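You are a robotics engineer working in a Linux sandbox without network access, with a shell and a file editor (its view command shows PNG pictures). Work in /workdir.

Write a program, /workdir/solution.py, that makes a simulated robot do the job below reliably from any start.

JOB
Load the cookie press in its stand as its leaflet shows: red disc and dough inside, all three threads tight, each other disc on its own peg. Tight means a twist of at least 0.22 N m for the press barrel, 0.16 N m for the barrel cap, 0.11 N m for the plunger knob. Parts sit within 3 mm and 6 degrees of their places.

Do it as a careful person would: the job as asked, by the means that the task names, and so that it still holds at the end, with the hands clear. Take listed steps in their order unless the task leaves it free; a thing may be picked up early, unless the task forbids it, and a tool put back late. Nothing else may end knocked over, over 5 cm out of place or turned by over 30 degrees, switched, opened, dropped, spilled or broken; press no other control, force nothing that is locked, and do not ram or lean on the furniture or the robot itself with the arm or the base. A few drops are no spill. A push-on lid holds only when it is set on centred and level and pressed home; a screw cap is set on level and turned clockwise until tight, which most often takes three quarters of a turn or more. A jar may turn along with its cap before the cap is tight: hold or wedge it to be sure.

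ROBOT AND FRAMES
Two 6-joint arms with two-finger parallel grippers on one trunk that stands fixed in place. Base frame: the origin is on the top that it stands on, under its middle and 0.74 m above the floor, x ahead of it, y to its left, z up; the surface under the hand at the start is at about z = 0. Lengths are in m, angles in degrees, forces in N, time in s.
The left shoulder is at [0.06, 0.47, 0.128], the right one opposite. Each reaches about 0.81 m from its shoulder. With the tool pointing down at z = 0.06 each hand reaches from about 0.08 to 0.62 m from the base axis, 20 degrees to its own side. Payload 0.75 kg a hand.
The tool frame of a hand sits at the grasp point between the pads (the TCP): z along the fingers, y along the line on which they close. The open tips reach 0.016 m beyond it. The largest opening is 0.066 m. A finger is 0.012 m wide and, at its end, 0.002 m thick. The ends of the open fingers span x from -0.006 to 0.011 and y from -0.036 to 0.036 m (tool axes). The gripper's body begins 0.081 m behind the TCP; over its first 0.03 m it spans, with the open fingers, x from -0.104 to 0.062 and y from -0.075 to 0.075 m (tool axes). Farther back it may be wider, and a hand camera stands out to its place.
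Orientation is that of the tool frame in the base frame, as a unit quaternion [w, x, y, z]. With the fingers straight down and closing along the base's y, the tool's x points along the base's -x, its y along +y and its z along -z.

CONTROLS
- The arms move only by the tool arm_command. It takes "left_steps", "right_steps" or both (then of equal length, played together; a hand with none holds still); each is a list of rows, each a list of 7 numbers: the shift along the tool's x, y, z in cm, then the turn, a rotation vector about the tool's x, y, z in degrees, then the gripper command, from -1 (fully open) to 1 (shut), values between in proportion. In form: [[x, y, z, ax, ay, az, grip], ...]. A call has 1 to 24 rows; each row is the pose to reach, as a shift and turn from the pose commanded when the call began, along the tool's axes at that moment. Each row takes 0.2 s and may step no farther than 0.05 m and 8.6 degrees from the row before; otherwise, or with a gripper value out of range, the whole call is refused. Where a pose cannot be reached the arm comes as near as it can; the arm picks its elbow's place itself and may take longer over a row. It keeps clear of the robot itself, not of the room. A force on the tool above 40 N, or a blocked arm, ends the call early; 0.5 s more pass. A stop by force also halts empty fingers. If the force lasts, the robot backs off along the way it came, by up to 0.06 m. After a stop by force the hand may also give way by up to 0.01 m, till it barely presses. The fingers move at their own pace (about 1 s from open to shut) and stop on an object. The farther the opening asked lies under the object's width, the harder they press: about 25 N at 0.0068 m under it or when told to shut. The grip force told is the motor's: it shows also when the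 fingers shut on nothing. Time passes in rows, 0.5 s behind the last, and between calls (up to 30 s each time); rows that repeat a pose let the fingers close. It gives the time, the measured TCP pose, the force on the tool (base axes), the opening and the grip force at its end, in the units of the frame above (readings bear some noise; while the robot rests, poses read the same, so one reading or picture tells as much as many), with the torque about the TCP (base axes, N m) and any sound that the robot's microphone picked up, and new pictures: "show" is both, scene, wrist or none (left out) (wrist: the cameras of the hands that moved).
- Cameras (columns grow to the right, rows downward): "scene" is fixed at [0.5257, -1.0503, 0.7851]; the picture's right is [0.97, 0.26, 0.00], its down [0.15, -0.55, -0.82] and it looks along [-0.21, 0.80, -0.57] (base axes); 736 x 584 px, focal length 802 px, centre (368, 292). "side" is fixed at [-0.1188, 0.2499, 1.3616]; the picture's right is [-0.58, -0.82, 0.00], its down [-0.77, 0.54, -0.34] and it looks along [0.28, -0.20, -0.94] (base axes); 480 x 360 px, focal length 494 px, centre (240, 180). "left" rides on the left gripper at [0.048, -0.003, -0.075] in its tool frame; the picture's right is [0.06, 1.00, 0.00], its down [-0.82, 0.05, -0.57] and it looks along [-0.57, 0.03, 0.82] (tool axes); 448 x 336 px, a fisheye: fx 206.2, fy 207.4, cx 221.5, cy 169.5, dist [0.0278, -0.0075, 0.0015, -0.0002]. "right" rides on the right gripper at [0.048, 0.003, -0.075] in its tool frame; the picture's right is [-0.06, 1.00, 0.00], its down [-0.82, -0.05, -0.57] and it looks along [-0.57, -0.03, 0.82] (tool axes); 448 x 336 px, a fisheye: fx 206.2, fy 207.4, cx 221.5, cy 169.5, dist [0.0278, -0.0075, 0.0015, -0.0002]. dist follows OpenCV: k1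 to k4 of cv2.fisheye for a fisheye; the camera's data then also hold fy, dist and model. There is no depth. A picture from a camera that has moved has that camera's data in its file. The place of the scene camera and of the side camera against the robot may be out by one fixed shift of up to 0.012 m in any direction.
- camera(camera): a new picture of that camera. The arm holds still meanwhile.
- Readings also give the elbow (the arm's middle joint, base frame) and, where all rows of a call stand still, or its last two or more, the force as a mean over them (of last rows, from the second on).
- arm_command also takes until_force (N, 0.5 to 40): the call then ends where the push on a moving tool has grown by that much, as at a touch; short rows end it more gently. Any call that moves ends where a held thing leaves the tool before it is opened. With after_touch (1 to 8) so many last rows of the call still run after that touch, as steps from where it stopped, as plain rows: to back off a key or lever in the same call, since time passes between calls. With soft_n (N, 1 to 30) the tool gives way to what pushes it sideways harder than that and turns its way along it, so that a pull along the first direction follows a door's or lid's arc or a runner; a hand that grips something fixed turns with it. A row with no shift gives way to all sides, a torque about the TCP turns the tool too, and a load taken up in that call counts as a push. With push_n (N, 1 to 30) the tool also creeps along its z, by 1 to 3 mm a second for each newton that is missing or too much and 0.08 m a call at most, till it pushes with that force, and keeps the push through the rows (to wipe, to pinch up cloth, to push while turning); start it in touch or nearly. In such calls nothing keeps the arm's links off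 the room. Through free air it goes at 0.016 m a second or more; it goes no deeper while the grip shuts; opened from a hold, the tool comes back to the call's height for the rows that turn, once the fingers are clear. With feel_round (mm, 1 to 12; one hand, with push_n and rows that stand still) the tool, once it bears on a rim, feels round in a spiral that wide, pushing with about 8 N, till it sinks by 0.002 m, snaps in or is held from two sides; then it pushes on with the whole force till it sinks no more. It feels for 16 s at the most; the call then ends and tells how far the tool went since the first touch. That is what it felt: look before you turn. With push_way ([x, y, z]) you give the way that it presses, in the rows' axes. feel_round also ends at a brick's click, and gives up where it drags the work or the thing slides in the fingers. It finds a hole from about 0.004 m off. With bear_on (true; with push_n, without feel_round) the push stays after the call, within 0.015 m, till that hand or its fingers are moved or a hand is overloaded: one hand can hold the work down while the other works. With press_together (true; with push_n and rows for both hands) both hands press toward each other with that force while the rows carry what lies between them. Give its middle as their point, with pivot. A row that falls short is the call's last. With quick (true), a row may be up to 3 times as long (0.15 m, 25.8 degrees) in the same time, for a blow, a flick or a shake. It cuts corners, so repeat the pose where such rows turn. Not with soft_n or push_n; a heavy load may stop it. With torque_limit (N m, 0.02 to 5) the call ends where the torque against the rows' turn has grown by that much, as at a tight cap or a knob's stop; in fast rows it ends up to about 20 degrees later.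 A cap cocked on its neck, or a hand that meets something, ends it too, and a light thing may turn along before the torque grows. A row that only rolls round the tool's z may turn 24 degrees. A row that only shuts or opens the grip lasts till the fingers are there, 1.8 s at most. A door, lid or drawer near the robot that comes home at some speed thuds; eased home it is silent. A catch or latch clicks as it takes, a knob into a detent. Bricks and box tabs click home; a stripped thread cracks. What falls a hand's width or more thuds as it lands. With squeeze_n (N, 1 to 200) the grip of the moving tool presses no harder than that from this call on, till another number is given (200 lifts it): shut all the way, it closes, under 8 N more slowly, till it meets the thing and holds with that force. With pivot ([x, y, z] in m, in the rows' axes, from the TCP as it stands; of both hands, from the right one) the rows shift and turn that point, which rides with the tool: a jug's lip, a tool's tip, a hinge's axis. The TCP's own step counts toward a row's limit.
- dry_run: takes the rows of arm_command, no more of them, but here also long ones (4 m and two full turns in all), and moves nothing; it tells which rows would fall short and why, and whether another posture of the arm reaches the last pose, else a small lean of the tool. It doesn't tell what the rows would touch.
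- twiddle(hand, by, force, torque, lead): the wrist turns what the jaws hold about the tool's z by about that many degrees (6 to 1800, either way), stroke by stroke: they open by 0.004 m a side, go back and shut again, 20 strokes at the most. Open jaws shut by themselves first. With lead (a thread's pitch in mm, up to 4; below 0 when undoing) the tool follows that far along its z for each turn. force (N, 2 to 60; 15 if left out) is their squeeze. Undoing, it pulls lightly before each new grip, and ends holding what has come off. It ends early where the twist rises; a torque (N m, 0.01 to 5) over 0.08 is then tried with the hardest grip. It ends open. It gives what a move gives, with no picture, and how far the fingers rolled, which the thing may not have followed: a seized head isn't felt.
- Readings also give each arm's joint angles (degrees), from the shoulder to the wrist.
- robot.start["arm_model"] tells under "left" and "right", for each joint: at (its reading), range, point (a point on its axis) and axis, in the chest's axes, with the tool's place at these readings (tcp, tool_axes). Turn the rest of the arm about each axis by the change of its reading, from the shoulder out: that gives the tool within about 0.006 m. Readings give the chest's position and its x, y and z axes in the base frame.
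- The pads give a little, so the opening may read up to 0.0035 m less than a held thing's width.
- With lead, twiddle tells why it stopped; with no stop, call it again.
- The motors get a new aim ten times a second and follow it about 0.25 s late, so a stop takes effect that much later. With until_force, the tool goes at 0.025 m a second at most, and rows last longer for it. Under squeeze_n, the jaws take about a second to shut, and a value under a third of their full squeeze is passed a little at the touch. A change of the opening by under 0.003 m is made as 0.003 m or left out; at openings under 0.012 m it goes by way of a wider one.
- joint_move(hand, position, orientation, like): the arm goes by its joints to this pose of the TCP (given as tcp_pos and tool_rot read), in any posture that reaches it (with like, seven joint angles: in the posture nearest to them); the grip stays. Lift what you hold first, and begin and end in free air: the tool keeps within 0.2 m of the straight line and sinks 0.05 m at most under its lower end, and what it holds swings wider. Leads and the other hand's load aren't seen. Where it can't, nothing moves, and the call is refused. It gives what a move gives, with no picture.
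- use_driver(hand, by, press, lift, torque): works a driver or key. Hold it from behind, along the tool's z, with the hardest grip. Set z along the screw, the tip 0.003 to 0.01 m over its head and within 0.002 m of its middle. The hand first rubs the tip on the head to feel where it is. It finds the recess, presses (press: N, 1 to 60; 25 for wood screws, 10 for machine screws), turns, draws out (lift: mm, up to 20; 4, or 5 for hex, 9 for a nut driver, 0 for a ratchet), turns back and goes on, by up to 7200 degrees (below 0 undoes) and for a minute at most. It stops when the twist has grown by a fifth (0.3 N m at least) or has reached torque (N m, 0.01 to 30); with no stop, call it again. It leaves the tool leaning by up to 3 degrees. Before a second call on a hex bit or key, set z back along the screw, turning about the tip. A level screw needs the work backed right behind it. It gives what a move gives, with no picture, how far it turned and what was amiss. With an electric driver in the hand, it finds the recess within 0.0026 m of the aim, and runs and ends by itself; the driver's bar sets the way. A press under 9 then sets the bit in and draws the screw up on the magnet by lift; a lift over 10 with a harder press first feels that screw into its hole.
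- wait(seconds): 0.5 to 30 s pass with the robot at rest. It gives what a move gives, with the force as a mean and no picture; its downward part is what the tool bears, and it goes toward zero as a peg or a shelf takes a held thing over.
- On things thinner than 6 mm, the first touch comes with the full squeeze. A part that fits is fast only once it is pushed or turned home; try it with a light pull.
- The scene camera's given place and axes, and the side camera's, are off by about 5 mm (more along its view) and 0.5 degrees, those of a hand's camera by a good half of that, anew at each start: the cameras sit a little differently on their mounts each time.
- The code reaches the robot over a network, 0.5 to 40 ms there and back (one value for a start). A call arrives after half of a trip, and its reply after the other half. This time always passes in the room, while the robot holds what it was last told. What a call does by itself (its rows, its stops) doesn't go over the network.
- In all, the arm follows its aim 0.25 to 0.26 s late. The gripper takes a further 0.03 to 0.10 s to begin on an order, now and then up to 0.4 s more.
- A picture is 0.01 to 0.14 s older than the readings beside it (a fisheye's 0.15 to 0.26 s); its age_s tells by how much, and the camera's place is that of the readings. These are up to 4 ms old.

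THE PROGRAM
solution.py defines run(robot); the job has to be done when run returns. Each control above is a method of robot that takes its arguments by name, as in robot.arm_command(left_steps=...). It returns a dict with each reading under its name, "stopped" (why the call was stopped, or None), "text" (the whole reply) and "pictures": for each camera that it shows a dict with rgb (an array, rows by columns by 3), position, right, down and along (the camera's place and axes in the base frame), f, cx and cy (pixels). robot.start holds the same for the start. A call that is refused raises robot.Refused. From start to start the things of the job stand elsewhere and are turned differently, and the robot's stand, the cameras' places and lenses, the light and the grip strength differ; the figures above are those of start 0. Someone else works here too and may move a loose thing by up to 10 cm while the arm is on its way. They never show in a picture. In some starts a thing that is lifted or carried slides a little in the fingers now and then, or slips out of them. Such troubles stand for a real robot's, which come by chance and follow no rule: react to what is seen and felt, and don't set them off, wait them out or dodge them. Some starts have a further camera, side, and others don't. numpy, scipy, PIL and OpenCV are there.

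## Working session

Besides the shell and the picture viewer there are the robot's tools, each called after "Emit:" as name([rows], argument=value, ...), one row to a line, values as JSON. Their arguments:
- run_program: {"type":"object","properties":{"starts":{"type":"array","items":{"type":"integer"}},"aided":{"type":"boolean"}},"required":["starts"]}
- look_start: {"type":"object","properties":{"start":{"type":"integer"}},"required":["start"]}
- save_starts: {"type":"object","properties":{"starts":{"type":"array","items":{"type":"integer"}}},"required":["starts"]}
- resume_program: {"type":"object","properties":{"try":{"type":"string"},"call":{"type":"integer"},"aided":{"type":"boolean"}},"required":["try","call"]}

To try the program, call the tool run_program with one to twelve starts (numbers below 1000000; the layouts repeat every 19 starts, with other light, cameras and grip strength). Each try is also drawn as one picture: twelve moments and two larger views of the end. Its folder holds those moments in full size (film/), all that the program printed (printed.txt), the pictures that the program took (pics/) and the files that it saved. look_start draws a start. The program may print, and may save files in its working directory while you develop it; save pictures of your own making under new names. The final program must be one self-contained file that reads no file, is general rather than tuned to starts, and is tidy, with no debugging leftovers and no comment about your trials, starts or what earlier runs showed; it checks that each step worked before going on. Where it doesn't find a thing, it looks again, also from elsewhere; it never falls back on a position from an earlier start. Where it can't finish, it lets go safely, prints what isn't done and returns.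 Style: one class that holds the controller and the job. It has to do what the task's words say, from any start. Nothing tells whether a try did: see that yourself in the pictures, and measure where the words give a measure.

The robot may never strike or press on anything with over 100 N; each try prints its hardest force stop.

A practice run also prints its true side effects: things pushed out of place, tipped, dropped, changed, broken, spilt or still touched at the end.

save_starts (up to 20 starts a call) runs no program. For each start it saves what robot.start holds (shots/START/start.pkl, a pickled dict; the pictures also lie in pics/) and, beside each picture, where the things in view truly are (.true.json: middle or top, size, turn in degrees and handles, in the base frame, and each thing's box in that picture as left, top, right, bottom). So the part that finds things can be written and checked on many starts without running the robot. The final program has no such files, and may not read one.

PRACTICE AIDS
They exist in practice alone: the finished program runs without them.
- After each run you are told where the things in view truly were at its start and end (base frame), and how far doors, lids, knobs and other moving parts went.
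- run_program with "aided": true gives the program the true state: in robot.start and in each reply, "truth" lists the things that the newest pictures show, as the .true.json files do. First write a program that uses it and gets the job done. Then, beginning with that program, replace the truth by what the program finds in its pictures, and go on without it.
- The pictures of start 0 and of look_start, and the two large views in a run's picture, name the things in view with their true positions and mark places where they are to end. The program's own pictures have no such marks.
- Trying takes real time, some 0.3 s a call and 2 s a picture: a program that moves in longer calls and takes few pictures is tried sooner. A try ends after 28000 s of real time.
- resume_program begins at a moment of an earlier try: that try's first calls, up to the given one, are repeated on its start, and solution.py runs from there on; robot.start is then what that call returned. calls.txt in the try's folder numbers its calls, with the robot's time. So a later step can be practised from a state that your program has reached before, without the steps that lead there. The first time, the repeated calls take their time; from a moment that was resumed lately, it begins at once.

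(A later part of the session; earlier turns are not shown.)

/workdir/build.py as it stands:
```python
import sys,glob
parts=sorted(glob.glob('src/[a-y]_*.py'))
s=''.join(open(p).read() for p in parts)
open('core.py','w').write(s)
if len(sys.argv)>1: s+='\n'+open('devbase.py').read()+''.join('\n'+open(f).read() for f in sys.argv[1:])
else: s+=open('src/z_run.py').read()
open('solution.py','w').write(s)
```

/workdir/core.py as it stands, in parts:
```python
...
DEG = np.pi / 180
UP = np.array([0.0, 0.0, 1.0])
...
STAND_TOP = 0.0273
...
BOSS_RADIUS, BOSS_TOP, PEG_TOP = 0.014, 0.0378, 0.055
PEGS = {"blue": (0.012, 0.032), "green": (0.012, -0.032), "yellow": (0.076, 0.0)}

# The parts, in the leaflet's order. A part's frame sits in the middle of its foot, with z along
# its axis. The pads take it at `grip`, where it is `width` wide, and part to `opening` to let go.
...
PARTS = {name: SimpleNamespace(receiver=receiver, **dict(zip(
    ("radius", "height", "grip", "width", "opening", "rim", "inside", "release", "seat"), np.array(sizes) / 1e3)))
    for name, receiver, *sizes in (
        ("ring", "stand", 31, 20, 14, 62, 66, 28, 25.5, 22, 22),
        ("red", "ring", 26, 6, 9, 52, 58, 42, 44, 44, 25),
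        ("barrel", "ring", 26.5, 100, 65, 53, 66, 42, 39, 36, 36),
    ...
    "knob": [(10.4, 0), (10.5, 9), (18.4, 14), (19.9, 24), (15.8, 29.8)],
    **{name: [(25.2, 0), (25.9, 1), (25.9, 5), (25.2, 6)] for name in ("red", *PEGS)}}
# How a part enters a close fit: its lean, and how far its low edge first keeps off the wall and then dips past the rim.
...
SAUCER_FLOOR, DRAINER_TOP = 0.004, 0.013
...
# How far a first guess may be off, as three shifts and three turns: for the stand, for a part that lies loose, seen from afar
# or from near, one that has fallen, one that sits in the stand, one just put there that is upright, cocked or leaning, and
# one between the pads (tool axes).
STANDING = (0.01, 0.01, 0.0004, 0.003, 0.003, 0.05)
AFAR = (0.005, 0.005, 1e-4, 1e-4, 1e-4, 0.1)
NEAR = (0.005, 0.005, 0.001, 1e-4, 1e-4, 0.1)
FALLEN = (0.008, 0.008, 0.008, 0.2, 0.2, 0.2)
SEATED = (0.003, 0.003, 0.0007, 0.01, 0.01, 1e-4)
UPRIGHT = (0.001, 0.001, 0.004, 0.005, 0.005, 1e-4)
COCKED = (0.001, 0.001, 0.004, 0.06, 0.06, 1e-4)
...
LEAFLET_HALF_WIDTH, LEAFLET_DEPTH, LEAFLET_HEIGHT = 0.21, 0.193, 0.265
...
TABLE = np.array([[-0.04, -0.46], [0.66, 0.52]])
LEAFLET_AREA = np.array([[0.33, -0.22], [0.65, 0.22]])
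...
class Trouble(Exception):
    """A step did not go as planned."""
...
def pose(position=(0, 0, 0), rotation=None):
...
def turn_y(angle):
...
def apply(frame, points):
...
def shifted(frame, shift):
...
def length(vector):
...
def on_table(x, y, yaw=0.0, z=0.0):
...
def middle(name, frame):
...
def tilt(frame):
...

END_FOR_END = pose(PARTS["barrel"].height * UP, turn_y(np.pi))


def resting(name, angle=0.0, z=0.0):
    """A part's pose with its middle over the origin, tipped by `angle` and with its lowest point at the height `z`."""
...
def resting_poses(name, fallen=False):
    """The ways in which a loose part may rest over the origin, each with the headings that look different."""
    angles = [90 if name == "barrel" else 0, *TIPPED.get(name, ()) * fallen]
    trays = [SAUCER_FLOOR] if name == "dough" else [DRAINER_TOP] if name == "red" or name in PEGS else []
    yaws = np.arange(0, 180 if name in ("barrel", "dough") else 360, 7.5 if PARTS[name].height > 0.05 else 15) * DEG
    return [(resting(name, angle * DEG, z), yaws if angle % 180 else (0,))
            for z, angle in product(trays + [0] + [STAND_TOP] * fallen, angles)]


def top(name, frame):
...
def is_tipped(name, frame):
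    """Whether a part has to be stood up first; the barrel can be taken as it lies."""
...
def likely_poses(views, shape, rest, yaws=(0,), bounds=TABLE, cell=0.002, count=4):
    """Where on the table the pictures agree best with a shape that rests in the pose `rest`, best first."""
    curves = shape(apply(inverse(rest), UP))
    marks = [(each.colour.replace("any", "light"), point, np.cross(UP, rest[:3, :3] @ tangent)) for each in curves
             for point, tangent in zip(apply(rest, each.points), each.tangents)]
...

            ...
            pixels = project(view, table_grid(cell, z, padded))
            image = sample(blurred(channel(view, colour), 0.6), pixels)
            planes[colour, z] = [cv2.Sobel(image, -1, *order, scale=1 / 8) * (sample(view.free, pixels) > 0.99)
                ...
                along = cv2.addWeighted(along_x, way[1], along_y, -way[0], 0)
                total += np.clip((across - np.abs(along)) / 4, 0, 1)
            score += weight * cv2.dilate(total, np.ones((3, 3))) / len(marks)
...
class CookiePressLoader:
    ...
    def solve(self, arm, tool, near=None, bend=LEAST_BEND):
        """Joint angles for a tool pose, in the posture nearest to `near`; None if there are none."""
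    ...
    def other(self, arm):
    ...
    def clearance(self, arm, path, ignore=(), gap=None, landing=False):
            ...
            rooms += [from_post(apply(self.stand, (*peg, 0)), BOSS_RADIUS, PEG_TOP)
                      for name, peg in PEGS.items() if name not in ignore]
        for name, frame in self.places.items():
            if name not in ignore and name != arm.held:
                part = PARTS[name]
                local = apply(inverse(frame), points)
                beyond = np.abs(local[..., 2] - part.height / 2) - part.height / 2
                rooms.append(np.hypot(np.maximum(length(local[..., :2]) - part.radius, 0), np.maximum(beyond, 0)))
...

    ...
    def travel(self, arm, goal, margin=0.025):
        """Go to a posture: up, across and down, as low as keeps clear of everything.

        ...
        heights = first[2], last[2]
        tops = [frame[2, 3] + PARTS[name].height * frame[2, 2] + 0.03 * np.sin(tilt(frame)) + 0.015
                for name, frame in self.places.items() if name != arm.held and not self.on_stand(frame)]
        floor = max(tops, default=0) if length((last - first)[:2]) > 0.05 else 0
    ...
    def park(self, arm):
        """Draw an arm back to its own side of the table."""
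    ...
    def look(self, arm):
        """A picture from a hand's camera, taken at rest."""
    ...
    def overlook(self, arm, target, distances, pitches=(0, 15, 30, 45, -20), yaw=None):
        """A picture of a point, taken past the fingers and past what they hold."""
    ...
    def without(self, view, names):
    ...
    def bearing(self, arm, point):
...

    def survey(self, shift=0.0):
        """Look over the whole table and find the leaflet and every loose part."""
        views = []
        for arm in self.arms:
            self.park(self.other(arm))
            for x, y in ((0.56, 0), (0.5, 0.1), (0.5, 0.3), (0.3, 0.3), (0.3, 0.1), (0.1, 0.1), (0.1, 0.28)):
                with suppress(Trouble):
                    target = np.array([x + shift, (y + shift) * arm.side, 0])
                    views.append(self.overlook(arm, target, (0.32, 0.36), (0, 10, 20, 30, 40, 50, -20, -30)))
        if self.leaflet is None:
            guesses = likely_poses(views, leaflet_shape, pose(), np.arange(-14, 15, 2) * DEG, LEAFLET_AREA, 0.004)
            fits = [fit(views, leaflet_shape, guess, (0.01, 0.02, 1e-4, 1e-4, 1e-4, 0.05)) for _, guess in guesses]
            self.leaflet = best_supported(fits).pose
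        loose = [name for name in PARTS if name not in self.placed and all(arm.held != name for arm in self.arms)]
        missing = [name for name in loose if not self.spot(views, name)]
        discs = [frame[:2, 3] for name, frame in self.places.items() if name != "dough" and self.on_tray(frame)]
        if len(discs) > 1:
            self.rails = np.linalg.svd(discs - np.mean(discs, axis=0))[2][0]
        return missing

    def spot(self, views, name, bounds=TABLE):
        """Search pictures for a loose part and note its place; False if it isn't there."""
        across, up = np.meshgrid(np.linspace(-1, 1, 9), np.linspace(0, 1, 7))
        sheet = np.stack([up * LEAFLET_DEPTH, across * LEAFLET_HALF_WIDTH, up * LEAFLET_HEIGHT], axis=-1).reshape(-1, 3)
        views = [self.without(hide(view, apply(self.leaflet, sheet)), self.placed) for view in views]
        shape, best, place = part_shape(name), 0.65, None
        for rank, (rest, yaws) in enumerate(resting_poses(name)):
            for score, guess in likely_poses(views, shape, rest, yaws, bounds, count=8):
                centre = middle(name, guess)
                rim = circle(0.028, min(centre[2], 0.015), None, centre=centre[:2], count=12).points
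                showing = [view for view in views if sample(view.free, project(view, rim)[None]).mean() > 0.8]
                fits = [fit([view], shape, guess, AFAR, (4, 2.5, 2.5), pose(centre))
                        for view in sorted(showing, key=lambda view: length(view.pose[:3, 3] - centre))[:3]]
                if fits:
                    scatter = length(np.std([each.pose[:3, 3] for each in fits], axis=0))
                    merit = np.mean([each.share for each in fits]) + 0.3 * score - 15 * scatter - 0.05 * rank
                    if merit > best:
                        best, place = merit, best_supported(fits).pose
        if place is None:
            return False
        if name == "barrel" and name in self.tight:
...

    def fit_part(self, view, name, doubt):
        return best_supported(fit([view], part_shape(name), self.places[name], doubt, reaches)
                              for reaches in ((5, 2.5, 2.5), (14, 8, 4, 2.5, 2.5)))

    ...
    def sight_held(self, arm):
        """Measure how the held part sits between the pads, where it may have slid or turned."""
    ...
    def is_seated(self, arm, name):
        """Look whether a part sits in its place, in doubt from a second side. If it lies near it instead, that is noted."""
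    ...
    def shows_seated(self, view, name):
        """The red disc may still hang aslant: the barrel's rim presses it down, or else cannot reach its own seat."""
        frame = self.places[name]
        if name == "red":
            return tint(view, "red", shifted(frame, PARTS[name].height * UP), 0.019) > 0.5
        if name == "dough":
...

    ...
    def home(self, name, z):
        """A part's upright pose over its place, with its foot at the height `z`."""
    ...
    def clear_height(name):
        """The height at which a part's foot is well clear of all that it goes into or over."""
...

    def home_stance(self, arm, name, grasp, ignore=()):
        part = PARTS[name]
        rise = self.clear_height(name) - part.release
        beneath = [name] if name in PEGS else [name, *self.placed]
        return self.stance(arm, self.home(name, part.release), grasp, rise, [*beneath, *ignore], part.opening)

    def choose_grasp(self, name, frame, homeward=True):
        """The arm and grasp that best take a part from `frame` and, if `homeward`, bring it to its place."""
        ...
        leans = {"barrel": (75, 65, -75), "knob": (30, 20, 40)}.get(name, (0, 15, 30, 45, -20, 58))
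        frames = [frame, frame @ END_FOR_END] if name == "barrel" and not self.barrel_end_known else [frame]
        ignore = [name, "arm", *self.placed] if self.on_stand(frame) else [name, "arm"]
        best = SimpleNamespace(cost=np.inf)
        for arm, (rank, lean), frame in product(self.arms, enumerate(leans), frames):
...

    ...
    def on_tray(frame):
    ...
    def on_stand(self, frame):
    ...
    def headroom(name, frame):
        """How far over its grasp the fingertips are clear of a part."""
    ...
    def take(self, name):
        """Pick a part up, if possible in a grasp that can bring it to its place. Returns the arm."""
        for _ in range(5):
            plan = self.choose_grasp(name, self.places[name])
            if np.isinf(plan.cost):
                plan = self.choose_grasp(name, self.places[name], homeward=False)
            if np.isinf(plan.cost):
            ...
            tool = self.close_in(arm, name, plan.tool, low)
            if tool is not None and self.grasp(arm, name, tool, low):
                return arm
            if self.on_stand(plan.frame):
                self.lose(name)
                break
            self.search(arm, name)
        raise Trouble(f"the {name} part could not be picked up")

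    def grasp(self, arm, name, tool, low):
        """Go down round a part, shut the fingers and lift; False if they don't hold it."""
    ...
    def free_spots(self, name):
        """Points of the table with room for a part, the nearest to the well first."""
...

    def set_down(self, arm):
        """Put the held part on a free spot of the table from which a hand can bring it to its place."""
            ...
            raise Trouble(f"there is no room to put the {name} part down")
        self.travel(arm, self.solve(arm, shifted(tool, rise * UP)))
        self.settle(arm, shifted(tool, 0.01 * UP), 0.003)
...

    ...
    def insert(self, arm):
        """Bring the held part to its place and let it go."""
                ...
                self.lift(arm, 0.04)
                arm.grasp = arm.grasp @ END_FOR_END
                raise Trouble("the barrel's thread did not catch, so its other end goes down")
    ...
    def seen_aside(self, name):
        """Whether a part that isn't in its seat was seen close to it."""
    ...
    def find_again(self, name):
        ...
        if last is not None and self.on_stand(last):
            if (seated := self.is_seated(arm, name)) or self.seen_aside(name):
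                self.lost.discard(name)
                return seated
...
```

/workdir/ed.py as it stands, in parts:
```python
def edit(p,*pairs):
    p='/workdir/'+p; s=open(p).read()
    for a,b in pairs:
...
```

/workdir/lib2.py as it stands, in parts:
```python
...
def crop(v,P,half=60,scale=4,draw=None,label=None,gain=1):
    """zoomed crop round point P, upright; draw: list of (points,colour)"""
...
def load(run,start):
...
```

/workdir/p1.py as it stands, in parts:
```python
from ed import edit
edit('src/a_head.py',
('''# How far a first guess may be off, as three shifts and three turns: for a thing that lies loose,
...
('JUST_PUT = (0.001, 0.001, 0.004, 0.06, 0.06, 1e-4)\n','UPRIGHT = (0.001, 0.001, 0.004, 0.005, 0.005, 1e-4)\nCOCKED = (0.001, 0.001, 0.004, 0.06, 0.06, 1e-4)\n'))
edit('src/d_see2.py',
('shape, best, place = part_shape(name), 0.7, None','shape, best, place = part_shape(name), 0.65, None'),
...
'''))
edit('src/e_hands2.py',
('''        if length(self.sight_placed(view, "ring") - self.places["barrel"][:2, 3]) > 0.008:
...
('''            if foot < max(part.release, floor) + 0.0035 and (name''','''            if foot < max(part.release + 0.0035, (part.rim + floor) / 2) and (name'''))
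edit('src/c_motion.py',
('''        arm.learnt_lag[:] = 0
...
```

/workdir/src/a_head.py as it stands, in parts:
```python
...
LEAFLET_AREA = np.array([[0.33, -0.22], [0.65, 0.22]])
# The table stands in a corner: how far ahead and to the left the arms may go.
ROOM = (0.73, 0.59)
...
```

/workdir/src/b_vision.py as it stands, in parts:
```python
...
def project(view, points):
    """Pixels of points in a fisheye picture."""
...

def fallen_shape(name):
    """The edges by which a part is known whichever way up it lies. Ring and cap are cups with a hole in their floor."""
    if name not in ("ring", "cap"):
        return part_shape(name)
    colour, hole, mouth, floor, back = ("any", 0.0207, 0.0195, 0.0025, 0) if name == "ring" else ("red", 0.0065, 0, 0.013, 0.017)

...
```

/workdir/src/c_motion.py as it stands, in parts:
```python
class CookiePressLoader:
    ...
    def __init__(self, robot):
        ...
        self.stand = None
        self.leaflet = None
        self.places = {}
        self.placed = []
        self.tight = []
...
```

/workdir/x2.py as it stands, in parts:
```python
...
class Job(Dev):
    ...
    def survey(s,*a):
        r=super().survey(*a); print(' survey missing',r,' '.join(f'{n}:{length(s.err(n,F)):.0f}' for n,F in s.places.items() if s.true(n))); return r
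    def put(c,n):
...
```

```bash
cd /workdir; cp -r src src_bak_087; cat > /tmp/p.py <<'EOF'
import sys; sys.path.insert(0,'/workdir')
from ed import edit
edit('src/b_vision.py',
('''def fallen_shape(name):
    """The edges by which a part is known whichever way up it lies. Ring and cap are cups with a hole in their floor."""
    if name not in ("ring", "cap"):
        return part_shape(name)
''','''def loose_shape(name, frame):
    """The edges by which a part is known as it lies. Tipped over, ring and cap are cups with a hole in their floor."""
    if name not in ("ring", "cap") or not is_tipped(name, frame):
        return part_shape(name)
'''))
edit('src/b_vision2.py',
('''    marks = [(each.colour.replace("any", "light"), point, np.cross(UP, rest[:3, :3] @ tangent)) for each in curves''',
 '''    marks = [(each.colour, point, np.cross(UP, rest[:3, :3] @ tangent)) for each in curves'''),
('''blurred(channel(view, colour), 0.6)''','''blurred(channel(view, colour.replace("any", "light")), 0.6)'''),
('''np.clip((across - np.abs(along)) / 4, 0, 1)''','''np.clip(((np.abs(across) if colour == "any" else across) - np.abs(along)) / 4, 0, 1)'''))
s=open('/workdir/src/b_vision2.py').read()
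s+='''

def candidates(views, name, bounds=TABLE, fallen=False):
    """Where pictures from afar may show a loose part: merits and poses, the best first."""
    found = []
    for rest, yaws, odds in resting_poses(name, fallen):
        shape = loose_shape(name, rest)
        for score, guess in likely_poses(views, shape, rest, yaws, bounds, count=8):
            centre = middle(name, guess)
            rim = circle(0.028, min(centre[2], 0.015), None, centre=centre[:2], count=12).points
            showing = [view for view in views if sample(view.free, project(view, rim)[None]).mean() > 0.8]
            fits = [fit([view], shape, guess, AFAR, (4, 2.5, 2.5), pose(centre))
                    for view in sorted(showing, key=lambda view: length(view.pose[:3, 3] - centre))[:3]]
            if fits:
                scatter = length(np.std([each.pose[:3, 3] for each in fits], axis=0))
                found.append((np.mean([each.share for each in fits]) + 0.3 * score - 15 * scatter + odds, best_supported(fits).pose))
    return sorted(found, key=lambda each: -each[0])


def closest_match(views, name, guess):
    """The pose near `guess` that close pictures from several sides agree on for a part, and the share of it that fits."""
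    guesses, matches = [guess], []
    for rest, yaws, _ in resting_poses(name, fallen=True):
        [(_, each)] = likely_poses(views, loose_shape(name, rest), rest, yaws, middle(name, guess)[:2] + [[-0.03], [0.03]], count=1)
        guesses += [each, each @ end_for_end(name)] if name in ("ring", "cap") and len(yaws) > 1 else [each]
    for each in guesses:
        shape, pivot = loose_shape(name, each), pose(middle(name, each))
        frame = fit(views, shape, each, FALLEN, (12, 8, 5, 3, 3), pivot).pose
        fits = [fit([view], shape, frame, VIEWED, (3, 2.5), pivot) for view in views]
        matches.append((frame, sum(one.support for one in fits) / (sum(one.visible for one in fits) + 5)))
    return max(matches, key=lambda match: match[1])
'''
open('/workdir/src/b_vision2.py','w').write(s)
edit('src/a_head.py',
('''END_FOR_END = pose(PARTS["barrel"].height * UP, turn_y(np.pi))
''','''def end_for_end(name):
    return pose(PARTS[name].height * UP, turn_y(np.pi))
'''),
('''    """The ways in which a loose part may rest over the origin, each with the headings that look different."""''',
 '''    """The ways in which a loose part may rest over the origin, each with the headings that look different and its odds."""'''),
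('''    return [(resting(name, angle * DEG, z), yaws if angle % 180 else (0,))
            for z, angle in product(trays + [0] + [STAND_TOP] * fallen, angles)]''',
 '''    return [(resting(name, angle * DEG, z), yaws if angle % 180 else (0,), -0.05 * rank)
            for (rank, z), angle in product(enumerate(trays + [0] + [STAND_TOP] * fallen), angles)]'''),
('''FALLEN = (0.008, 0.008, 0.008, 0.2, 0.2, 0.2)
''','''FALLEN = (0.008, 0.008, 0.008, 0.2, 0.2, 0.2)
VIEWED = (0.0015, 0.0015, 0.0015, 0.01, 0.01, 0.01)
'''),
('''# or from near, one that has fallen, one that sits in the stand, one just put there that is upright, cocked or leaning, and
# one between the pads (tool axes).''','''# or from near, one that has fallen, one that other pictures have placed, one that sits in the stand, one just put there that
# is upright, cocked or leaning, and one between the pads (tool axes).'''))
edit('src/d_see2.py',
(('    def survey(self','    def fit_part('),'''    def survey(self, shift=0.0):
        """Look over the whole table, note the leaflet and the loose parts that rest as usual, and return the pictures."""
        views = []
        for arm in self.arms:
            self.park(self.other(arm))
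            for x, y in ((0.56, 0), (0.5, 0.1), (0.5, 0.3), (0.3, 0.3), (0.3, 0.1), (0.1, 0.1), (0.1, 0.28)):
                with suppress(Trouble):
                    target = np.array([x + shift, (y + shift) * arm.side, 0])
                    views.append(self.overlook(arm, target, (0.32, 0.36), (0, 10, 20, 30, 40, 50, -20, -30)))
        if self.leaflet is None:
            guesses = likely_poses(views, leaflet_shape, pose(), np.arange(-14, 15, 2) * DEG, LEAFLET_AREA, 0.004)
            fits = [fit(views, leaflet_shape, guess, (0.01, 0.02, 1e-4, 1e-4, 1e-4, 0.05)) for _, guess in guesses]
            self.leaflet = best_supported(fits).pose
        views = [self.table_only(view) for view in views]
        for name in PARTS:
            if name not in [*self.placed, *self.lost]:
                for merit, place in candidates(views, name)[:1]:
                    if merit > 0.65:
                        self.note_place(name, place, views)
        discs = [frame[:2, 3] for name, frame in self.places.items() if name in DISCS and self.on_tray(frame)]
        if len(discs) > 1:
            self.rails = np.linalg.svd(discs - np.mean(discs, axis=0))[2][0]
        return views

    def table_only(self, view):
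        """The same view without the leaflet's drawings and the parts that are in their places."""
        across, up = np.meshgrid(np.linspace(-1, 1, 9), np.linspace(0, 1, 7))
        sheet = np.stack([up * LEAFLET_DEPTH, across * LEAFLET_HALF_WIDTH, up * LEAFLET_HEIGHT], axis=-1).reshape(-1, 3)
        return self.without(hide(view, apply(self.leaflet, sheet)), self.placed)

    def note_place(self, name, place, views):
        """The barrel's ends look alike: its foot is where the red disc is, or else nearest to where it was."""
        if name == "barrel" and name in self.tight:
            place = max(place, place @ end_for_end(name), key=lambda end: max(tint(view, "red", end, 0.015) for view in views))
        elif name == "barrel" and place[:3, 2] @ self.places.get(name, place)[:3, 2] < 0:
            place = place @ end_for_end(name)
        self.places[name] = place
        self.lost.discard(name)

    def inspect(self, name):
        """Look closely and from three sides at where a part is thought to be, and note how it lies; False if it isn't there."""
        centre, views = middle(name, self.places[name]), []
        arm = min(self.arms, key=lambda each: length(each.shoulder - centre))
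        self.park(self.other(arm))
        for aside in (-75, 0, 75):
            with suppress(Trouble):
                views.append(self.overlook(arm, centre, (0.17, 0.2, 0.24, 0.28), (15, 0, 30, 45), self.bearing(arm, centre) + aside * DEG))
        place, share = closest_match(views, name, self.places[name]) if views else (None, 0)
        if share > 0.58:
            self.note_place(name, place, views)
        return share > 0.58

    def pick_out(self, views, name, bounds=TABLE):
        """Inspect the likeliest places at which pictures show a part, whichever way up; False if it is at none."""
        tried = []
        for merit, place in candidates(views, name, bounds, fallen=True):
            centre = middle(name, place)[:2]
            if merit > 0.4 and len(tried) < 3 and all(length(centre - each) > 0.03 for each in tried):
                tried.append(centre)
                self.places[name] = place
                if self.inspect(name):
                    return True
        return False

    def search(self, arm, name):
        """Find a part that isn't where it was: first near there, then all over the table."""
        self.lost.add(name)
        with suppress(Trouble, KeyError):
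            centre = middle(name, self.places[name]) * (1, 1, 0)
            views = [self.look(arm), self.overlook(arm, centre, (0.3, 0.26, 0.34))]
            if self.pick_out([self.table_only(view) for view in views], name, centre[:2] + [[-0.16], [0.16]]):
                return
        if not any(self.pick_out(self.survey(shift), name) for shift in (0.0, 0.05, -0.05)):
            raise Trouble(f"the {name} part is not to be seen")

'''),
('''        return best_supported(fit([view], part_shape(name), self.places[name], doubt, reaches)
                              for reaches in ((5, 2.5, 2.5), (14, 8, 4, 2.5, 2.5)))''',
 '''        frame = self.places[name]
        return best_supported(fit([view], loose_shape(name, frame), frame, doubt, reaches)
                              for reaches in ((5, 2.5, 2.5), (14, 8, 4, 2.5, 2.5)))'''))
edit('src/a_head.py',
('''PEGS = {"blue": (0.012, 0.032), "green": (0.012, -0.032), "yellow": (0.076, 0.0)}
''','''PEGS = {"blue": (0.012, 0.032), "green": (0.012, -0.032), "yellow": (0.076, 0.0)}
DISCS = ("red", *PEGS)
'''),
('''for name in ("red", *PEGS)}}''','''for name in DISCS}}'''),
('''[DRAINER_TOP] if name == "red" or name in PEGS else []''','''[DRAINER_TOP] if name in DISCS else []'''))
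edit('src/c_motion.py',
('''                      for name, peg in PEGS.items() if name not in ignore]''','''                      for name, peg in PEGS.items() if name + " peg" not in ignore]'''),
('''        tops = [frame[2, 3] + PARTS[name].height * frame[2, 2] + 0.03 * np.sin(tilt(frame)) + 0.015
                for name, frame in self.places.items() if name != arm.held and not self.on_stand(frame)]''',
 '''        tops = [top(name, frame) + 0.015 for name, frame in self.places.items() if name != arm.held and not self.on_stand(frame)]'''))
edit('src/e_hands2.py',
('''    def home_stance(self, arm, name, grasp, ignore=()):
        part = PARTS[name]
        rise = self.clear_height(name) - part.release
        beneath = [name] if name in PEGS else [name, *self.placed]
        return self.stance(arm, self.home(name, part.release), grasp, rise, [*beneath, *ignore], part.opening)
''','''    def touching(self, name, frame):
        """What a hand need not keep clear of while it holds a part at `frame`: the part, and in its place what bears it."""
        at_home = length((frame - self.home(name, 0))[:2, 3]) < 0.02
        return [name] if not at_home else [name, name + " peg"] if name in PEGS else [name, *self.placed]

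    def home_stance(self, arm, name, grasp, ignore=()):
        part = PARTS[name]
        frame, rise = self.home(name, part.release), self.clear_height(name) - part.release
        return self.stance(arm, frame, grasp, rise, [*self.touching(name, frame), *ignore], part.opening)
'''),
('''        frames = [frame, frame @ END_FOR_END] if name == "barrel" and not self.barrel_end_known else [frame]
        ignore = [name, "arm", *self.placed] if self.on_stand(frame) else [name, "arm"]
''','''        if is_tipped(name, frame):
            leans = (45, -45, 58, 30, 75, 135, -135, 122, -122, 148)
        frames = [frame, frame @ end_for_end(name)] if name == "barrel" and not self.barrel_end_known else [frame]
        ignore = ["arm", *self.touching(name, frame)]
'''),
('''        part = PARTS[name]
        return (part.radius if tilt(frame) > 45 * DEG else part.height - part.grip) + 0.012
''','''        return top(name, frame) - apply(frame, PARTS[name].grip * UP)[2] + 0.012
'''),
('''            plan = self.choose_grasp(name, self.places[name])
            if np.isinf(plan.cost):''','''            plan = self.choose_grasp(name, self.places[name], homeward=not is_tipped(name, self.places[name]))
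            if np.isinf(plan.cost):'''),
('''            if tool is not None and self.grasp(arm, name, tool, low):
                return arm
            if self.on_stand(plan.frame):
''','''            if tool is not None and self.grasp(arm, name, tool, low):
                if not is_tipped(name, plan.frame):
                    return arm
                self.sight_held(arm)
                self.set_down(arm)
            elif self.on_stand(plan.frame):
'''),
('''        """Pick a part up, if possible in a grasp that can bring it to its place. Returns the arm."""
        for _ in range(5):''','''        """Pick a part up, if possible in a grasp that can bring it to its place. Returns the arm.

        One that has fallen over is first set on its foot again, a quarter turn at a time.
        """
        for _ in range(6):'''),
(('    def set_down(self, arm):','        self.travel(arm, self.solve(arm, shifted(tool, rise * UP)))'),'''    def landing(self, arm, name, rest):
        """The tool's pose for setting a part down as at `rest`, best where a hand can bring it on to its place; or None."""
        yaws = np.arange(0, 360, 45) * DEG if tilt(rest) > 45 * DEG else (0,)
        best, tool = np.inf, None
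        for rank, spot in enumerate(self.free_spots(name)[::2]):
            for yaw in yaws:
                frame = on_table(*spot[:2], yaw) @ rest
                stance = self.stance(arm, frame, arm.grasp, self.headroom(name, rest) + 0.035, [name, "arm"])
                if stance.cost < best:
                    cost = stance.cost + min(self.choose_grasp(name, frame, not is_tipped(name, frame)).cost, 50)
                    if cost < best:
                        best, tool = cost, stance.tool
            if best < 2 + 0.3 * rank:
                break
        return tool

    def set_down(self, arm):
        """Put the held part on a free spot of the table: on its foot if the grasp allows, but the barrel on its side."""
        name, arm.held = arm.held, None
        tools = (self.landing(arm, name, resting(name, angle * DEG)) for angle in ((90,) if name == "barrel" else (0, 90)))
        tool = next((each for each in tools if each is not None), None)
        arm.held = name
        if tool is None:
            raise Trouble(f"there is no room to put the {name} part down")
'''),
('''        self.travel(arm, self.solve(arm, shifted(tool, rise * UP)))''','''        self.travel(arm, self.solve(arm, shifted(tool, (self.headroom(name, tool @ arm.grasp) + 0.035) * UP)))'''),
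('''arm.grasp = arm.grasp @ END_FOR_END''','''arm.grasp = arm.grasp @ end_for_end(name)'''))
edit('src/g_job.py',
('''            if (seated := self.is_seated(arm, name)) or self.seen_aside(name):
                self.lost.discard(name)''','''            if (seated := self.is_seated(arm, name)) or (self.seen_aside(name) and self.inspect(name)):
                self.lost.discard(name)'''))
EOF
python3 /tmp/p.py && python3 build.py x2.py e16.py && python3 -c "import core" && grep -n "END_FOR_END\|fallen_shape\|\.spot(" core.py
cat > t86.py <<'EOF'
from t81 import *
import time
def cases():
    for st in (1,5,7,16,0,3,8,15):
        V=load(87,st)['views']; s=state(f'runs/087_start{st}/ck_messy.pkl')
        for n in dict.fromkeys(v.tag for v in V if getattr(v,'kind','')=='far'):
            if st==7 and n not in('ring','cap') or (st,n)==(15,'dough'): continue
            far=[v for v in V if getattr(v,'kind','')=='far' and v.tag==n]; near=[v for v in V if getattr(v,'kind','')=='near' and v.tag==n]
            yield st,s,n,far,near,[v for v in V if getattr(v,'kind','')=='survey'],near[-1].truth[NAMES[n]]
if __name__=='__main__':
  for st,s,n,far,near,sv,t in cases():
    P=np.array((far[0] if sys.argv[1]=='far' else sv[-1]).truth[NAMES[n]]['centre']); t0=time.time()
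    if len(sys.argv)>2 and n not in sys.argv[2:]: continue
    C=candidates([s.table_only(v) for v in far],n,P[:2]+[[-.16],[.16]],True) if sys.argv[1]=='far' else candidates([s.table_only(v) for v in sv],n,TABLE,True)
    D=[]
    for m,F in C:
        if all(length((middle(n,F)-middle(n,G))[:2])>.03 for _,G in D): D.append((m,F))
    ok=[k for k,c in enumerate(D) if length((middle(n,c[1])-P)[:2])<.03]
    print(st,n,'t',t['tilt'],P.round(2),'rank',ok[:1],ok and f'{D[ok[0]][0]:.2f} t{tilt(D[ok[0]][1])/DEG:.0f}','| top',[round(float(d[0]),2) for d in D[:4]],f'{time.time()-t0:.0f}s','' if ok and ok[0]<3 else '<<<<',flush=True)
EOF
export OMP_NUM_THREADS=1; (python3 t86.py far ring plunger barrel > o1.txt 2>&1 &  timeout 500 python3 t86.py survey ring plunger barrel > o2.txt 2>&1; wait); cat o1.txt o2.txt
```

```text
1 ring t 90 [0.28 0.39 0.03] rank [0] 0.84 t90 | top [0.84, 0.72, 0.6, 0.47] 1s 
1 plunger t 103 [0.3  0.19 0.01] rank [0] 0.79 t103 | top [0.79, 0.63, 0.48, 0.48] 1s 
5 ring t 90 [0.34 0.21 0.03] rank [0] 0.80 t90 | top [0.8, 0.76, 0.66, 0.59] 1s 
5 plunger t 103 [0.27 0.14 0.01] rank [0] 0.71 t103 | top [0.71, 0.69, 0.57, 0.57] 1s 
7 ring t 90 [ 0.13 -0.18  0.03] rank [5] 0.60 t90 | top [0.88, 0.84, 0.79, 0.72] 1s <<<<
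16 ring t 90 [0.4  0.3  0.03] rank [2] 0.52 t90 | top [0.73, 0.67, 0.52, 0.48] 1s 
3 plunger t 103 [ 0.44 -0.12  0.01] rank [0] 0.69 t103 | top [0.69, 0.53, 0.5, 0.5] 1s 
3 barrel t 171 [0.31 0.05 0.08] rank [0] 0.72 t90 | top [0.72, 0.66, 0.64, 0.64] 0s 
8 plunger t 103 [ 0.08 -0.22  0.01] rank [0] 0.66 t103 | top [0.66, 0.64, 0.59, 0.53] 1s 
8 barrel t 8 [ 0.46 -0.11  0.08] rank [1] 0.64 t0 | top [0.73, 0.64, 0.56, 0.53] 0s 
15 plunger t 90 [0.29 0.34 0.02] rank [0] 0.75 t103 | top [0.75, 0.67, 0.62, 0.59] 1s 
1 ring t 90 [0.28 0.39 0.03] rank [0] 0.78 t90 | top [0.78, 0.57, 0.54, 0.54] 14s 
1 plunger t 103 [0.3  0.19 0.01] rank [0] 0.69 t103 | top [0.69, 0.68, 0.61, 0.57] 24s 
5 ring t 90 [0.34 0.21 0.03] rank [] [] | top [0.6, 0.54, 0.54, 0.53] 12s <<<<
5 plunger t 103 [0.27 0.14 0.01] rank [0] 0.79 t103 | top [0.79, 0.63, 0.56, 0.54] 23s 
7 ring t 90 [ 0.13 -0.18  0.03] rank [14] 0.37 t180 | top [0.62, 0.6, 0.59, 0.58] 13s <<<<
16 ring t 90 [0.4  0.3  0.03] rank [] [] | top [0.7, 0.62, 0.58, 0.57] 12s <<<<
3 plunger t 103 [ 0.44 -0.12  0.01] rank [1] 0.67 t103 | top [0.76, 0.67, 0.59, 0.57] 24s 
3 barrel t 171 [0.31 0.05 0.08] rank [1] 0.42 t0 | top [0.53, 0.42, 0.41, 0.39] 12s 
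8 plunger t 103 [ 0.08 -0.22  0.01] rank [1] 0.67 t103 | top [0.71, 0.67, 0.6, 0.59] 22s 
8 barrel t 8 [ 0.46 -0.11  0.08] rank [0] 0.66 t0 | top [0.66, 0.52, 0.44, 0.43] 11s 
15 plunger t 90 [0.29 0.34 0.02] rank [0] 0.68 t103 | top [0.68, 0.68, 0.55, 0.53] 22s 
```

```bash
cd /workdir; cat > t87.py <<'EOF'
from t86 import *
ims=[]
for st,s,n,far,near,sv,t in cases():
    if n!='ring': continue
    P=np.array(sv[-1].truth[NAMES[n]]['centre'])
    vs=sorted([v for v in sv if sample(v.free,project(v,P)[None,None])[0,0]>.9],key=lambda v:length(v.pose[:3,3]-P))[:4]
    ims+=[crop(far[0],far[0].truth[NAMES[n]]['centre'],50,2.4,None,f'{st} far')]+[crop(v,P,50,2.4,None,f'{st} d{length(v.pose[:3,3]-P):.2f}') for v in vs]+[np.zeros((5,5,3))]*(4-len(vs))
sheet(ims,5)
EOF
python3 t87.py
```

```text
(no output)
```

View /workdir/v/a.png

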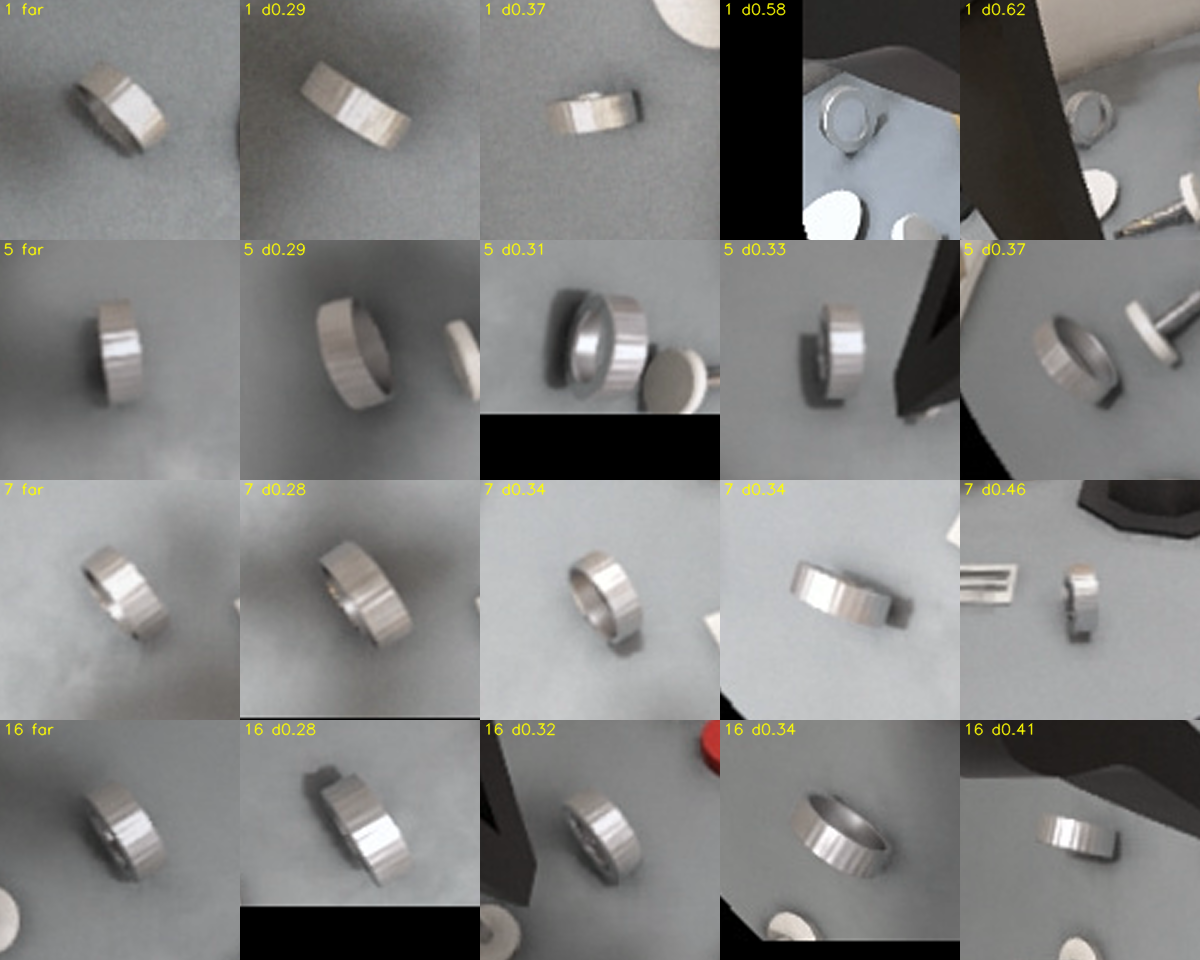

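```bash
cd /workdir; cat > t88.py <<'EOF'
from t86 import *
for st,s,n,far,near,sv,t in cases():
    if n not in sys.argv[2:]: continue
    V=far if sys.argv[1]=='far' else sv
    T=V[-1].truth; P=np.array(T[NAMES[n]]['centre'])
    C=candidates([s.table_only(v) for v in V],n,P[:2]+[[-.16],[.16]] if V is far else TABLE,True)
    D=[]
    for m,F in C:
        if all(length((middle(n,F)-middle(n,G))[:2])>.03 for _,G in D): D.append((m,F))
    print(st,n)
    for m,F in D[:7]:
        c=middle(n,F); k=min(T,key=lambda k:length((c-T[k]['centre'])[:2]))
        print(f'    {m:.2f} t{tilt(F)/DEG:.0f} z{c[2]*1e3:.0f}',c[:2].round(2),k,round(length((c-T[k]['centre'])[:2])*1e3))
print(list(T))
EOF
export OMP_NUM_THREADS=1; (python3 t88.py far ring > o1.txt 2>&1 &  timeout 500 python3 t88.py survey ring > o2.txt 2>&1; wait); paste o1.txt o2.txt | column -t -s$'\t' | cut -c1-260
```

```text
bash: column: command not found
```

```bash
cd /workdir; cat o1.txt; cat o2.txt | head -33
```

```text
1 ring
    0.84 t90 z31 [0.29 0.39] nose ring 9
    0.72 t180 z10 [0.24 0.29] chilled dough log 19
    0.60 t90 z58 [0.2 0.3] chilled dough log 39
    0.47 t90 z31 [0.23 0.33] chilled dough log 51
    0.47 t180 z10 [0.23 0.25] chilled dough log 28
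    0.43 t90 z31 [0.17 0.45] nose ring 121
5 ring
    0.80 t90 z31 [0.33 0.21] nose ring 1
    0.76 t180 z37 [0.36 0.36] press plunger 18
    0.66 t90 z58 [0.24 0.05] press barrel 109
    0.59 t180 z10 [0.44 0.09] plunger knob 10
    0.51 t90 z31 [0.27 0.29] chilled dough log 43
    0.49 t90 z58 [0.18 0.07] press barrel 58
    0.45 t90 z58 [0.27 0.25] chilled dough log 70
7 ring
    0.88 t90 z31 [ 0.25 -0.25] blue disc 19
    0.84 t90 z58 [ 0.28 -0.24] red disc 38
    0.79 t90 z31 [ 0.28 -0.21] red disc 33
    0.72 t180 z10 [ 0.13 -0.03] press barrel 25
    0.71 t90 z31 [ 0.24 -0.21] blue disc 18
    0.60 t90 z31 [ 0.14 -0.19] nose ring 15
    0.54 t90 z31 [ 0.24 -0.04] press barrel 106
16 ring
    0.73 t90 z31 [0.28 0.24] chilled dough log 40
    0.67 t180 z37 [0.38 0.39] press plunger 11
    0.52 t90 z31 [0.41 0.3 ] nose ring 14
    0.48 t90 z58 [0.29 0.29] chilled dough log 60
    0.47 t180 z10 [0.24 0.23] chilled dough log 16
    0.45 t90 z58 [0.37 0.3 ] nose ring 28
    0.32 t90 z58 [0.54 0.24] nose ring 160
['press stand', 'nose ring', 'blue disc', 'red disc', 'green disc', 'yellow disc', 'chilled dough log', 'press plunger', 'press barrel', 'barrel cap', 'plunger knob', 'press leaflet', 'ribbed drainer', 'white saucer', 'cake pillar', 'sugar bee', 'square wooden block', 'honeycomb plate']
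1 ring
    0.78 t90 z31 [0.29 0.39] nose ring 7
    0.57 t90 z31 [ 0.25 -0.32] red disc 59
    0.54 t180 z10 [ 0.31 -0.08] blue disc 5
    0.54 t180 z37 [0.42 0.29] chilled dough log 7
    0.51 t180 z10 [ 0.37 -0.32] green disc 10
    0.51 t90 z31 [ 0.4 -0.3] green disc 39
    0.48 t180 z10 [ 0.44 -0.32] yellow disc 10
5 ring
    0.60 t90 z31 [ 0.21 -0.31] red disc 75
    0.54 t90 z31 [ 0.36 -0.06] press stand 66
    0.54 t180 z10 [ 0.1  -0.13] plunger knob 6
    0.53 t180 z10 [ 0.43 -0.28] yellow disc 5
    0.52 t180 z10 [ 0.34 -0.31] green disc 5
    0.51 t90 z31 [ 0.08 -0.36] red disc 219
    0.49 t180 z10 [0.29 0.03] blue disc 4
7 ring
    0.62 t90 z31 [ 0.14 -0.38] blue disc 173
    0.60 t180 z37 [0.18 0.15] press barrel 166
    0.59 t180 z10 [-0.03  0.25] barrel cap 9
    0.58 t180 z10 [0.13 0.06] press barrel 74
    0.57 t90 z31 [0.04 0.01] press barrel 100
    0.56 t180 z10 [ 0.38 -0.21] green disc 4
    0.55 t180 z10 [ 0.44 -0.08] plunger knob 49
16 ring
    0.70 t90 z31 [0.08 0.29] press barrel 14
    0.62 t180 z10 [ 0.25 -0.27] green disc 8
    0.58 t180 z10 [0.38 0.38] press plunger 20
    0.57 t90 z31 [ 0.14 -0.29] red disc 61
    0.56 t180 z10 [ 0.15 -0.11] press stand 68
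    0.55 t180 z10 [ 0.19 -0.27] red disc 14
    0.51 t180 z10 [ 0.33 -0.28] yellow disc 10
['press stand', 'nose ring', 'blue disc', 'red disc', 'green disc', 'yellow disc', 'chilled dough log', 'press plunger', 'press barrel', 'barrel cap', 'plunger knob', 'press leaflet', 'ribbed drainer', 'white saucer', 'cake pillar', 'sugar bee', 'square wooden block', 'honeycomb plate']
```

```bash
cd /workdir; cat > t89.py <<'EOF'
from t86 import *
def clutter(views):
    grid=table_grid(0.004,0.025); total,weights=0,0.05
    for view in views:
        pixels=project(view,grid); free=(sample(view.free,pixels)>0.99).astype(np.float32)
        image=np.log(sample(blurred(channel(view,'light'),0.8),pixels)+10)
        detail=np.clip(np.hypot(*np.gradient(image))/0.06-0.5,0,1)*free
        weight=cv2.erode(free,np.ones((9,9)))*(0.3/length(grid-view.pose[:3,3]))**4
        total,weights=total+weight*np.sqrt(blurred(detail,4)),weights+weight
    return (total/weights)**2
ims=[]
for st,s,n,far,near,sv,t in cases():
    if n!='ring': continue
    V=load(87,st)['views']; first=[v for v in V if not v.places and v.margin==3][-14:]
    a,b,c=(clutter([s.table_only(v) for v in x]) for x in (first,sv,far))
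    P=np.array(sv[-1].truth[NAMES[n]]['centre']); k=((P[:2]-TABLE[0])/.004).astype(int)
    A=cv2.dilate(a,np.ones((5,5)))
    for im in (a,b,b-1.5*A,c,c-1.5*A):
        I=np.repeat(np.clip(im*500,0,255)[...,None],3,2).astype(np.uint8); cv2.circle(I,tuple(int(x) for x in k),12,(255,0,0),1); ims.append(I)
    print(st,len(first),a[k[1],k[0]],b[k[1],k[0]],c[k[1],k[0]])
sheet(ims,10)
EOF
python3 t89.py
```

```text
1 14 0.018555191715596504 0.4368692285743674 0.5725302270455092
5 14 0.008298721442652628 0.6112212677999304 0.4815144342430063
7 14 0.0010077003824484796 0.5566068347867951 0.5305293215352119
16 14 0.006134655770670564 0.6421429594580325 0.6666063407122342
```

View /workdir/v/a.png

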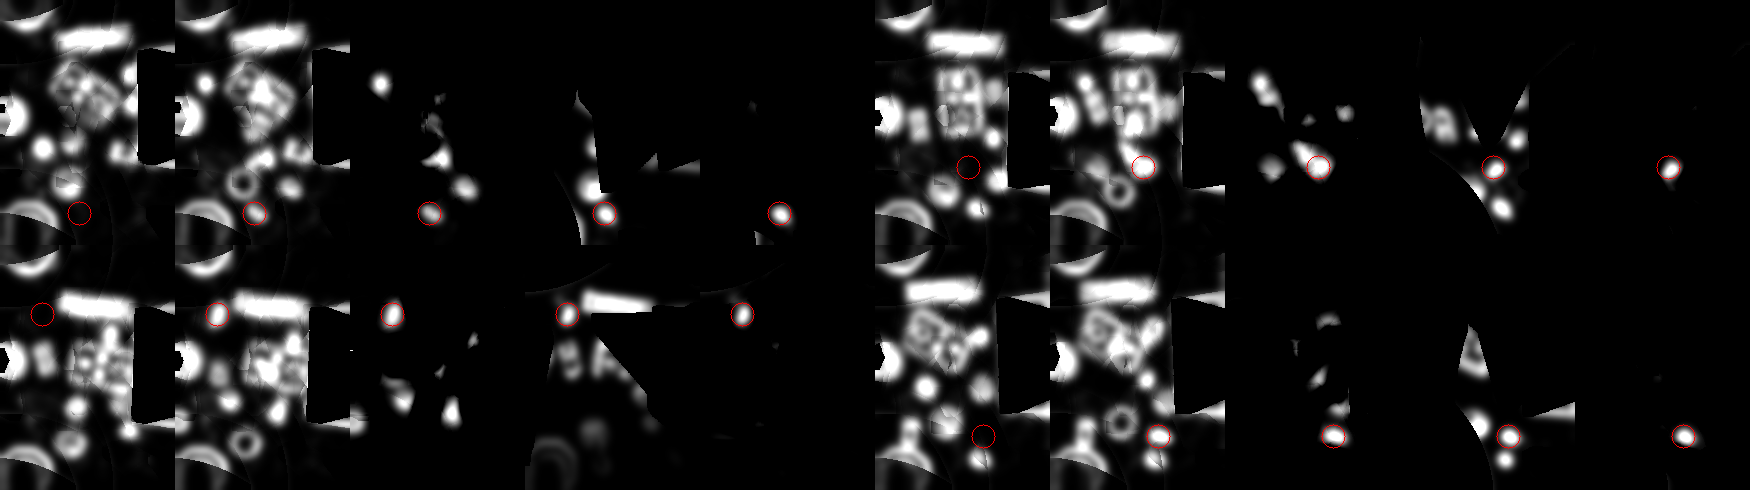

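```bash
cd /workdir; cat > /tmp/p.py <<'EOF'
import sys; sys.path.insert(0,'/workdir')
from ed import edit
edit('src/b_vision2.py',
('''def closest_match(''','''def clutter(views):
    """How much detail the pictures show over each cell of the table."""
    grid, total, weights = table_grid(CLUTTER_CELL, 0.025), 0, 0.05
    for view in views:
        pixels = project(view, grid)
        free = (sample(view.free, pixels) > 0.99).astype(np.float32)
        image = np.log(sample(blurred(channel(view, "light"), 0.8), pixels) + 10)
        detail = np.clip(np.hypot(*np.gradient(image)) / 0.06 - 0.5, 0, 1) * free
        weight = cv2.erode(free, np.ones((9, 9))) * (0.3 / length(grid - view.pose[:3, 3])) ** 4
        total, weights = total + weight * np.sqrt(blurred(detail, 4)), weights + weight
    return (total / weights) ** 2


def newcomers(views, before):
    """The points at which the table was bare, as its clutter was `before`, and now isn't: merits and points."""
    change = clutter(views) - 1.5 * cv2.dilate(before, np.ones((5, 5)))
    peaks = (change == cv2.dilate(change, np.ones((21, 21)))) & (change > 0.15)
    return zip(0.55 + change[peaks], table_grid(CLUTTER_CELL, 0)[peaks])


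def closest_match('''),
('''middle(name, guess)[:2] + [[-0.03], [0.03]], count=1)''','''middle(name, guess)[:2] + [[-0.045], [0.045]], count=1)'''))
edit('src/a_head.py',('''# The table stands in a corner''','''CLUTTER_CELL = 0.004
# The table stands in a corner'''))
edit('src/c_motion.py',('''        self.leaflet = None
''','''        self.leaflet = None
        self.clutter = None
'''))
edit('src/d_see2.py',
('''        views = [self.table_only(view) for view in views]
        for name in PARTS:''','''        views = [self.table_only(view) for view in views]
        if self.clutter is None:
            self.clutter = clutter(views)
        for name in PARTS:'''),
('''        tried = []
        for merit, place in candidates(views, name, bounds, fallen=True):
            centre = middle(name, place)[:2]
            if merit > 0.4 and len(tried) < 3 and''','''        guesses, tried = candidates(views, name, bounds, fallen=True), []
        guesses += [(merit, pose(point)) for merit, point in newcomers(views, self.clutter)]
        for merit, place in sorted(guesses, key=lambda each: -each[0]):
            centre = middle(name, place)[:2]
            if merit > 0.5 and len(tried) < 4 and'''),
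('''                for merit, place in candidates(views, name)[:1]:
                    if merit > 0.65:
                        self.note_place(name, place, views)
''','''                merit, place = max(candidates(views, name), key=lambda each: each[0], default=(0, None))
                if merit > 0.65:
                    self.note_place(name, place, views)
'''))
edit('src/b_vision2.py',('''merits and poses, the best first."""
    found = []''','''merits and poses."""
    found = []'''),('''    return sorted(found, key=lambda each: -each[0])''','''    return found'''))
edit('x2.py',('''print(' survey missing',r,' '.join''','''print(' survey',' '.join'''))
edit('t86.py',('''    D=[]
''','''    C=sorted(C,key=lambda e:-e[0]); D=[]
'''))
EOF
python3 /tmp/p.py && python3 build.py x2.py e16.py && cat > t90.py <<'EOF'
from t86 import *
for st in eval(sys.argv[1]):
    V=load(87,st)['views']; s=state(f'runs/087_start{st}/ck_survey.pkl'); first=[s.table_only(v) for v in [v for v in V if not v.places and v.margin==3][-14:]]
    for n in ('ring','plunger'):
        P=np.array(first[-1].truth[NAMES[n]]['centre']); C=sorted(candidates(first,n),key=lambda e:-e[0])
        print(st,n,[(round(float(m),2),round(length(middle(n,F)-P)*1e3)) for m,F in C[:3]],flush=True)
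EOF
export OMP_NUM_THREADS=1; (python3 t90.py "(1,5,7,16)" > o1.txt 2>&1 &  timeout 500 python3 t90.py "(0,3,8,15)" > o2.txt 2>&1; wait); cat o1.txt o2.txt
```

```text
1 ring [(1.04, 5), (0.48, 505), (0.44, 554)]
1 plunger [(0.92, 7), (0.74, 386), (0.6, 131)]
5 ring [(1.06, 8), (0.47, 556), (0.45, 550)]
5 plunger [(0.71, 9), (0.56, 145), (0.56, 699)]
7 ring [(0.94, 6), (0.47, 429), (0.41, 413)]
7 plunger [(0.91, 10), (0.6, 245), (0.53, 233)]
16 ring [(1.09, 1), (0.45, 422), (0.4, 378)]
16 plunger [(0.73, 6), (0.66, 370), (0.58, 296)]
0 ring [(0.95, 1), (0.46, 640), (0.4, 665)]
0 plunger [(0.99, 2), (0.58, 378), (0.54, 370)]
3 ring [(1.01, 4), (0.45, 402), (0.44, 353)]
3 plunger [(0.93, 9), (0.62, 261), (0.54, 463)]
8 ring [(1.13, 5), (0.5, 480), (0.5, 463)]
8 plunger [(0.95, 6), (0.59, 204), (0.49, 224)]
15 ring [(1.14, 3), (0.44, 375), (0.42, 341)]
15 plunger [(1.01, 3), (0.55, 143), (0.53, 380)]
```

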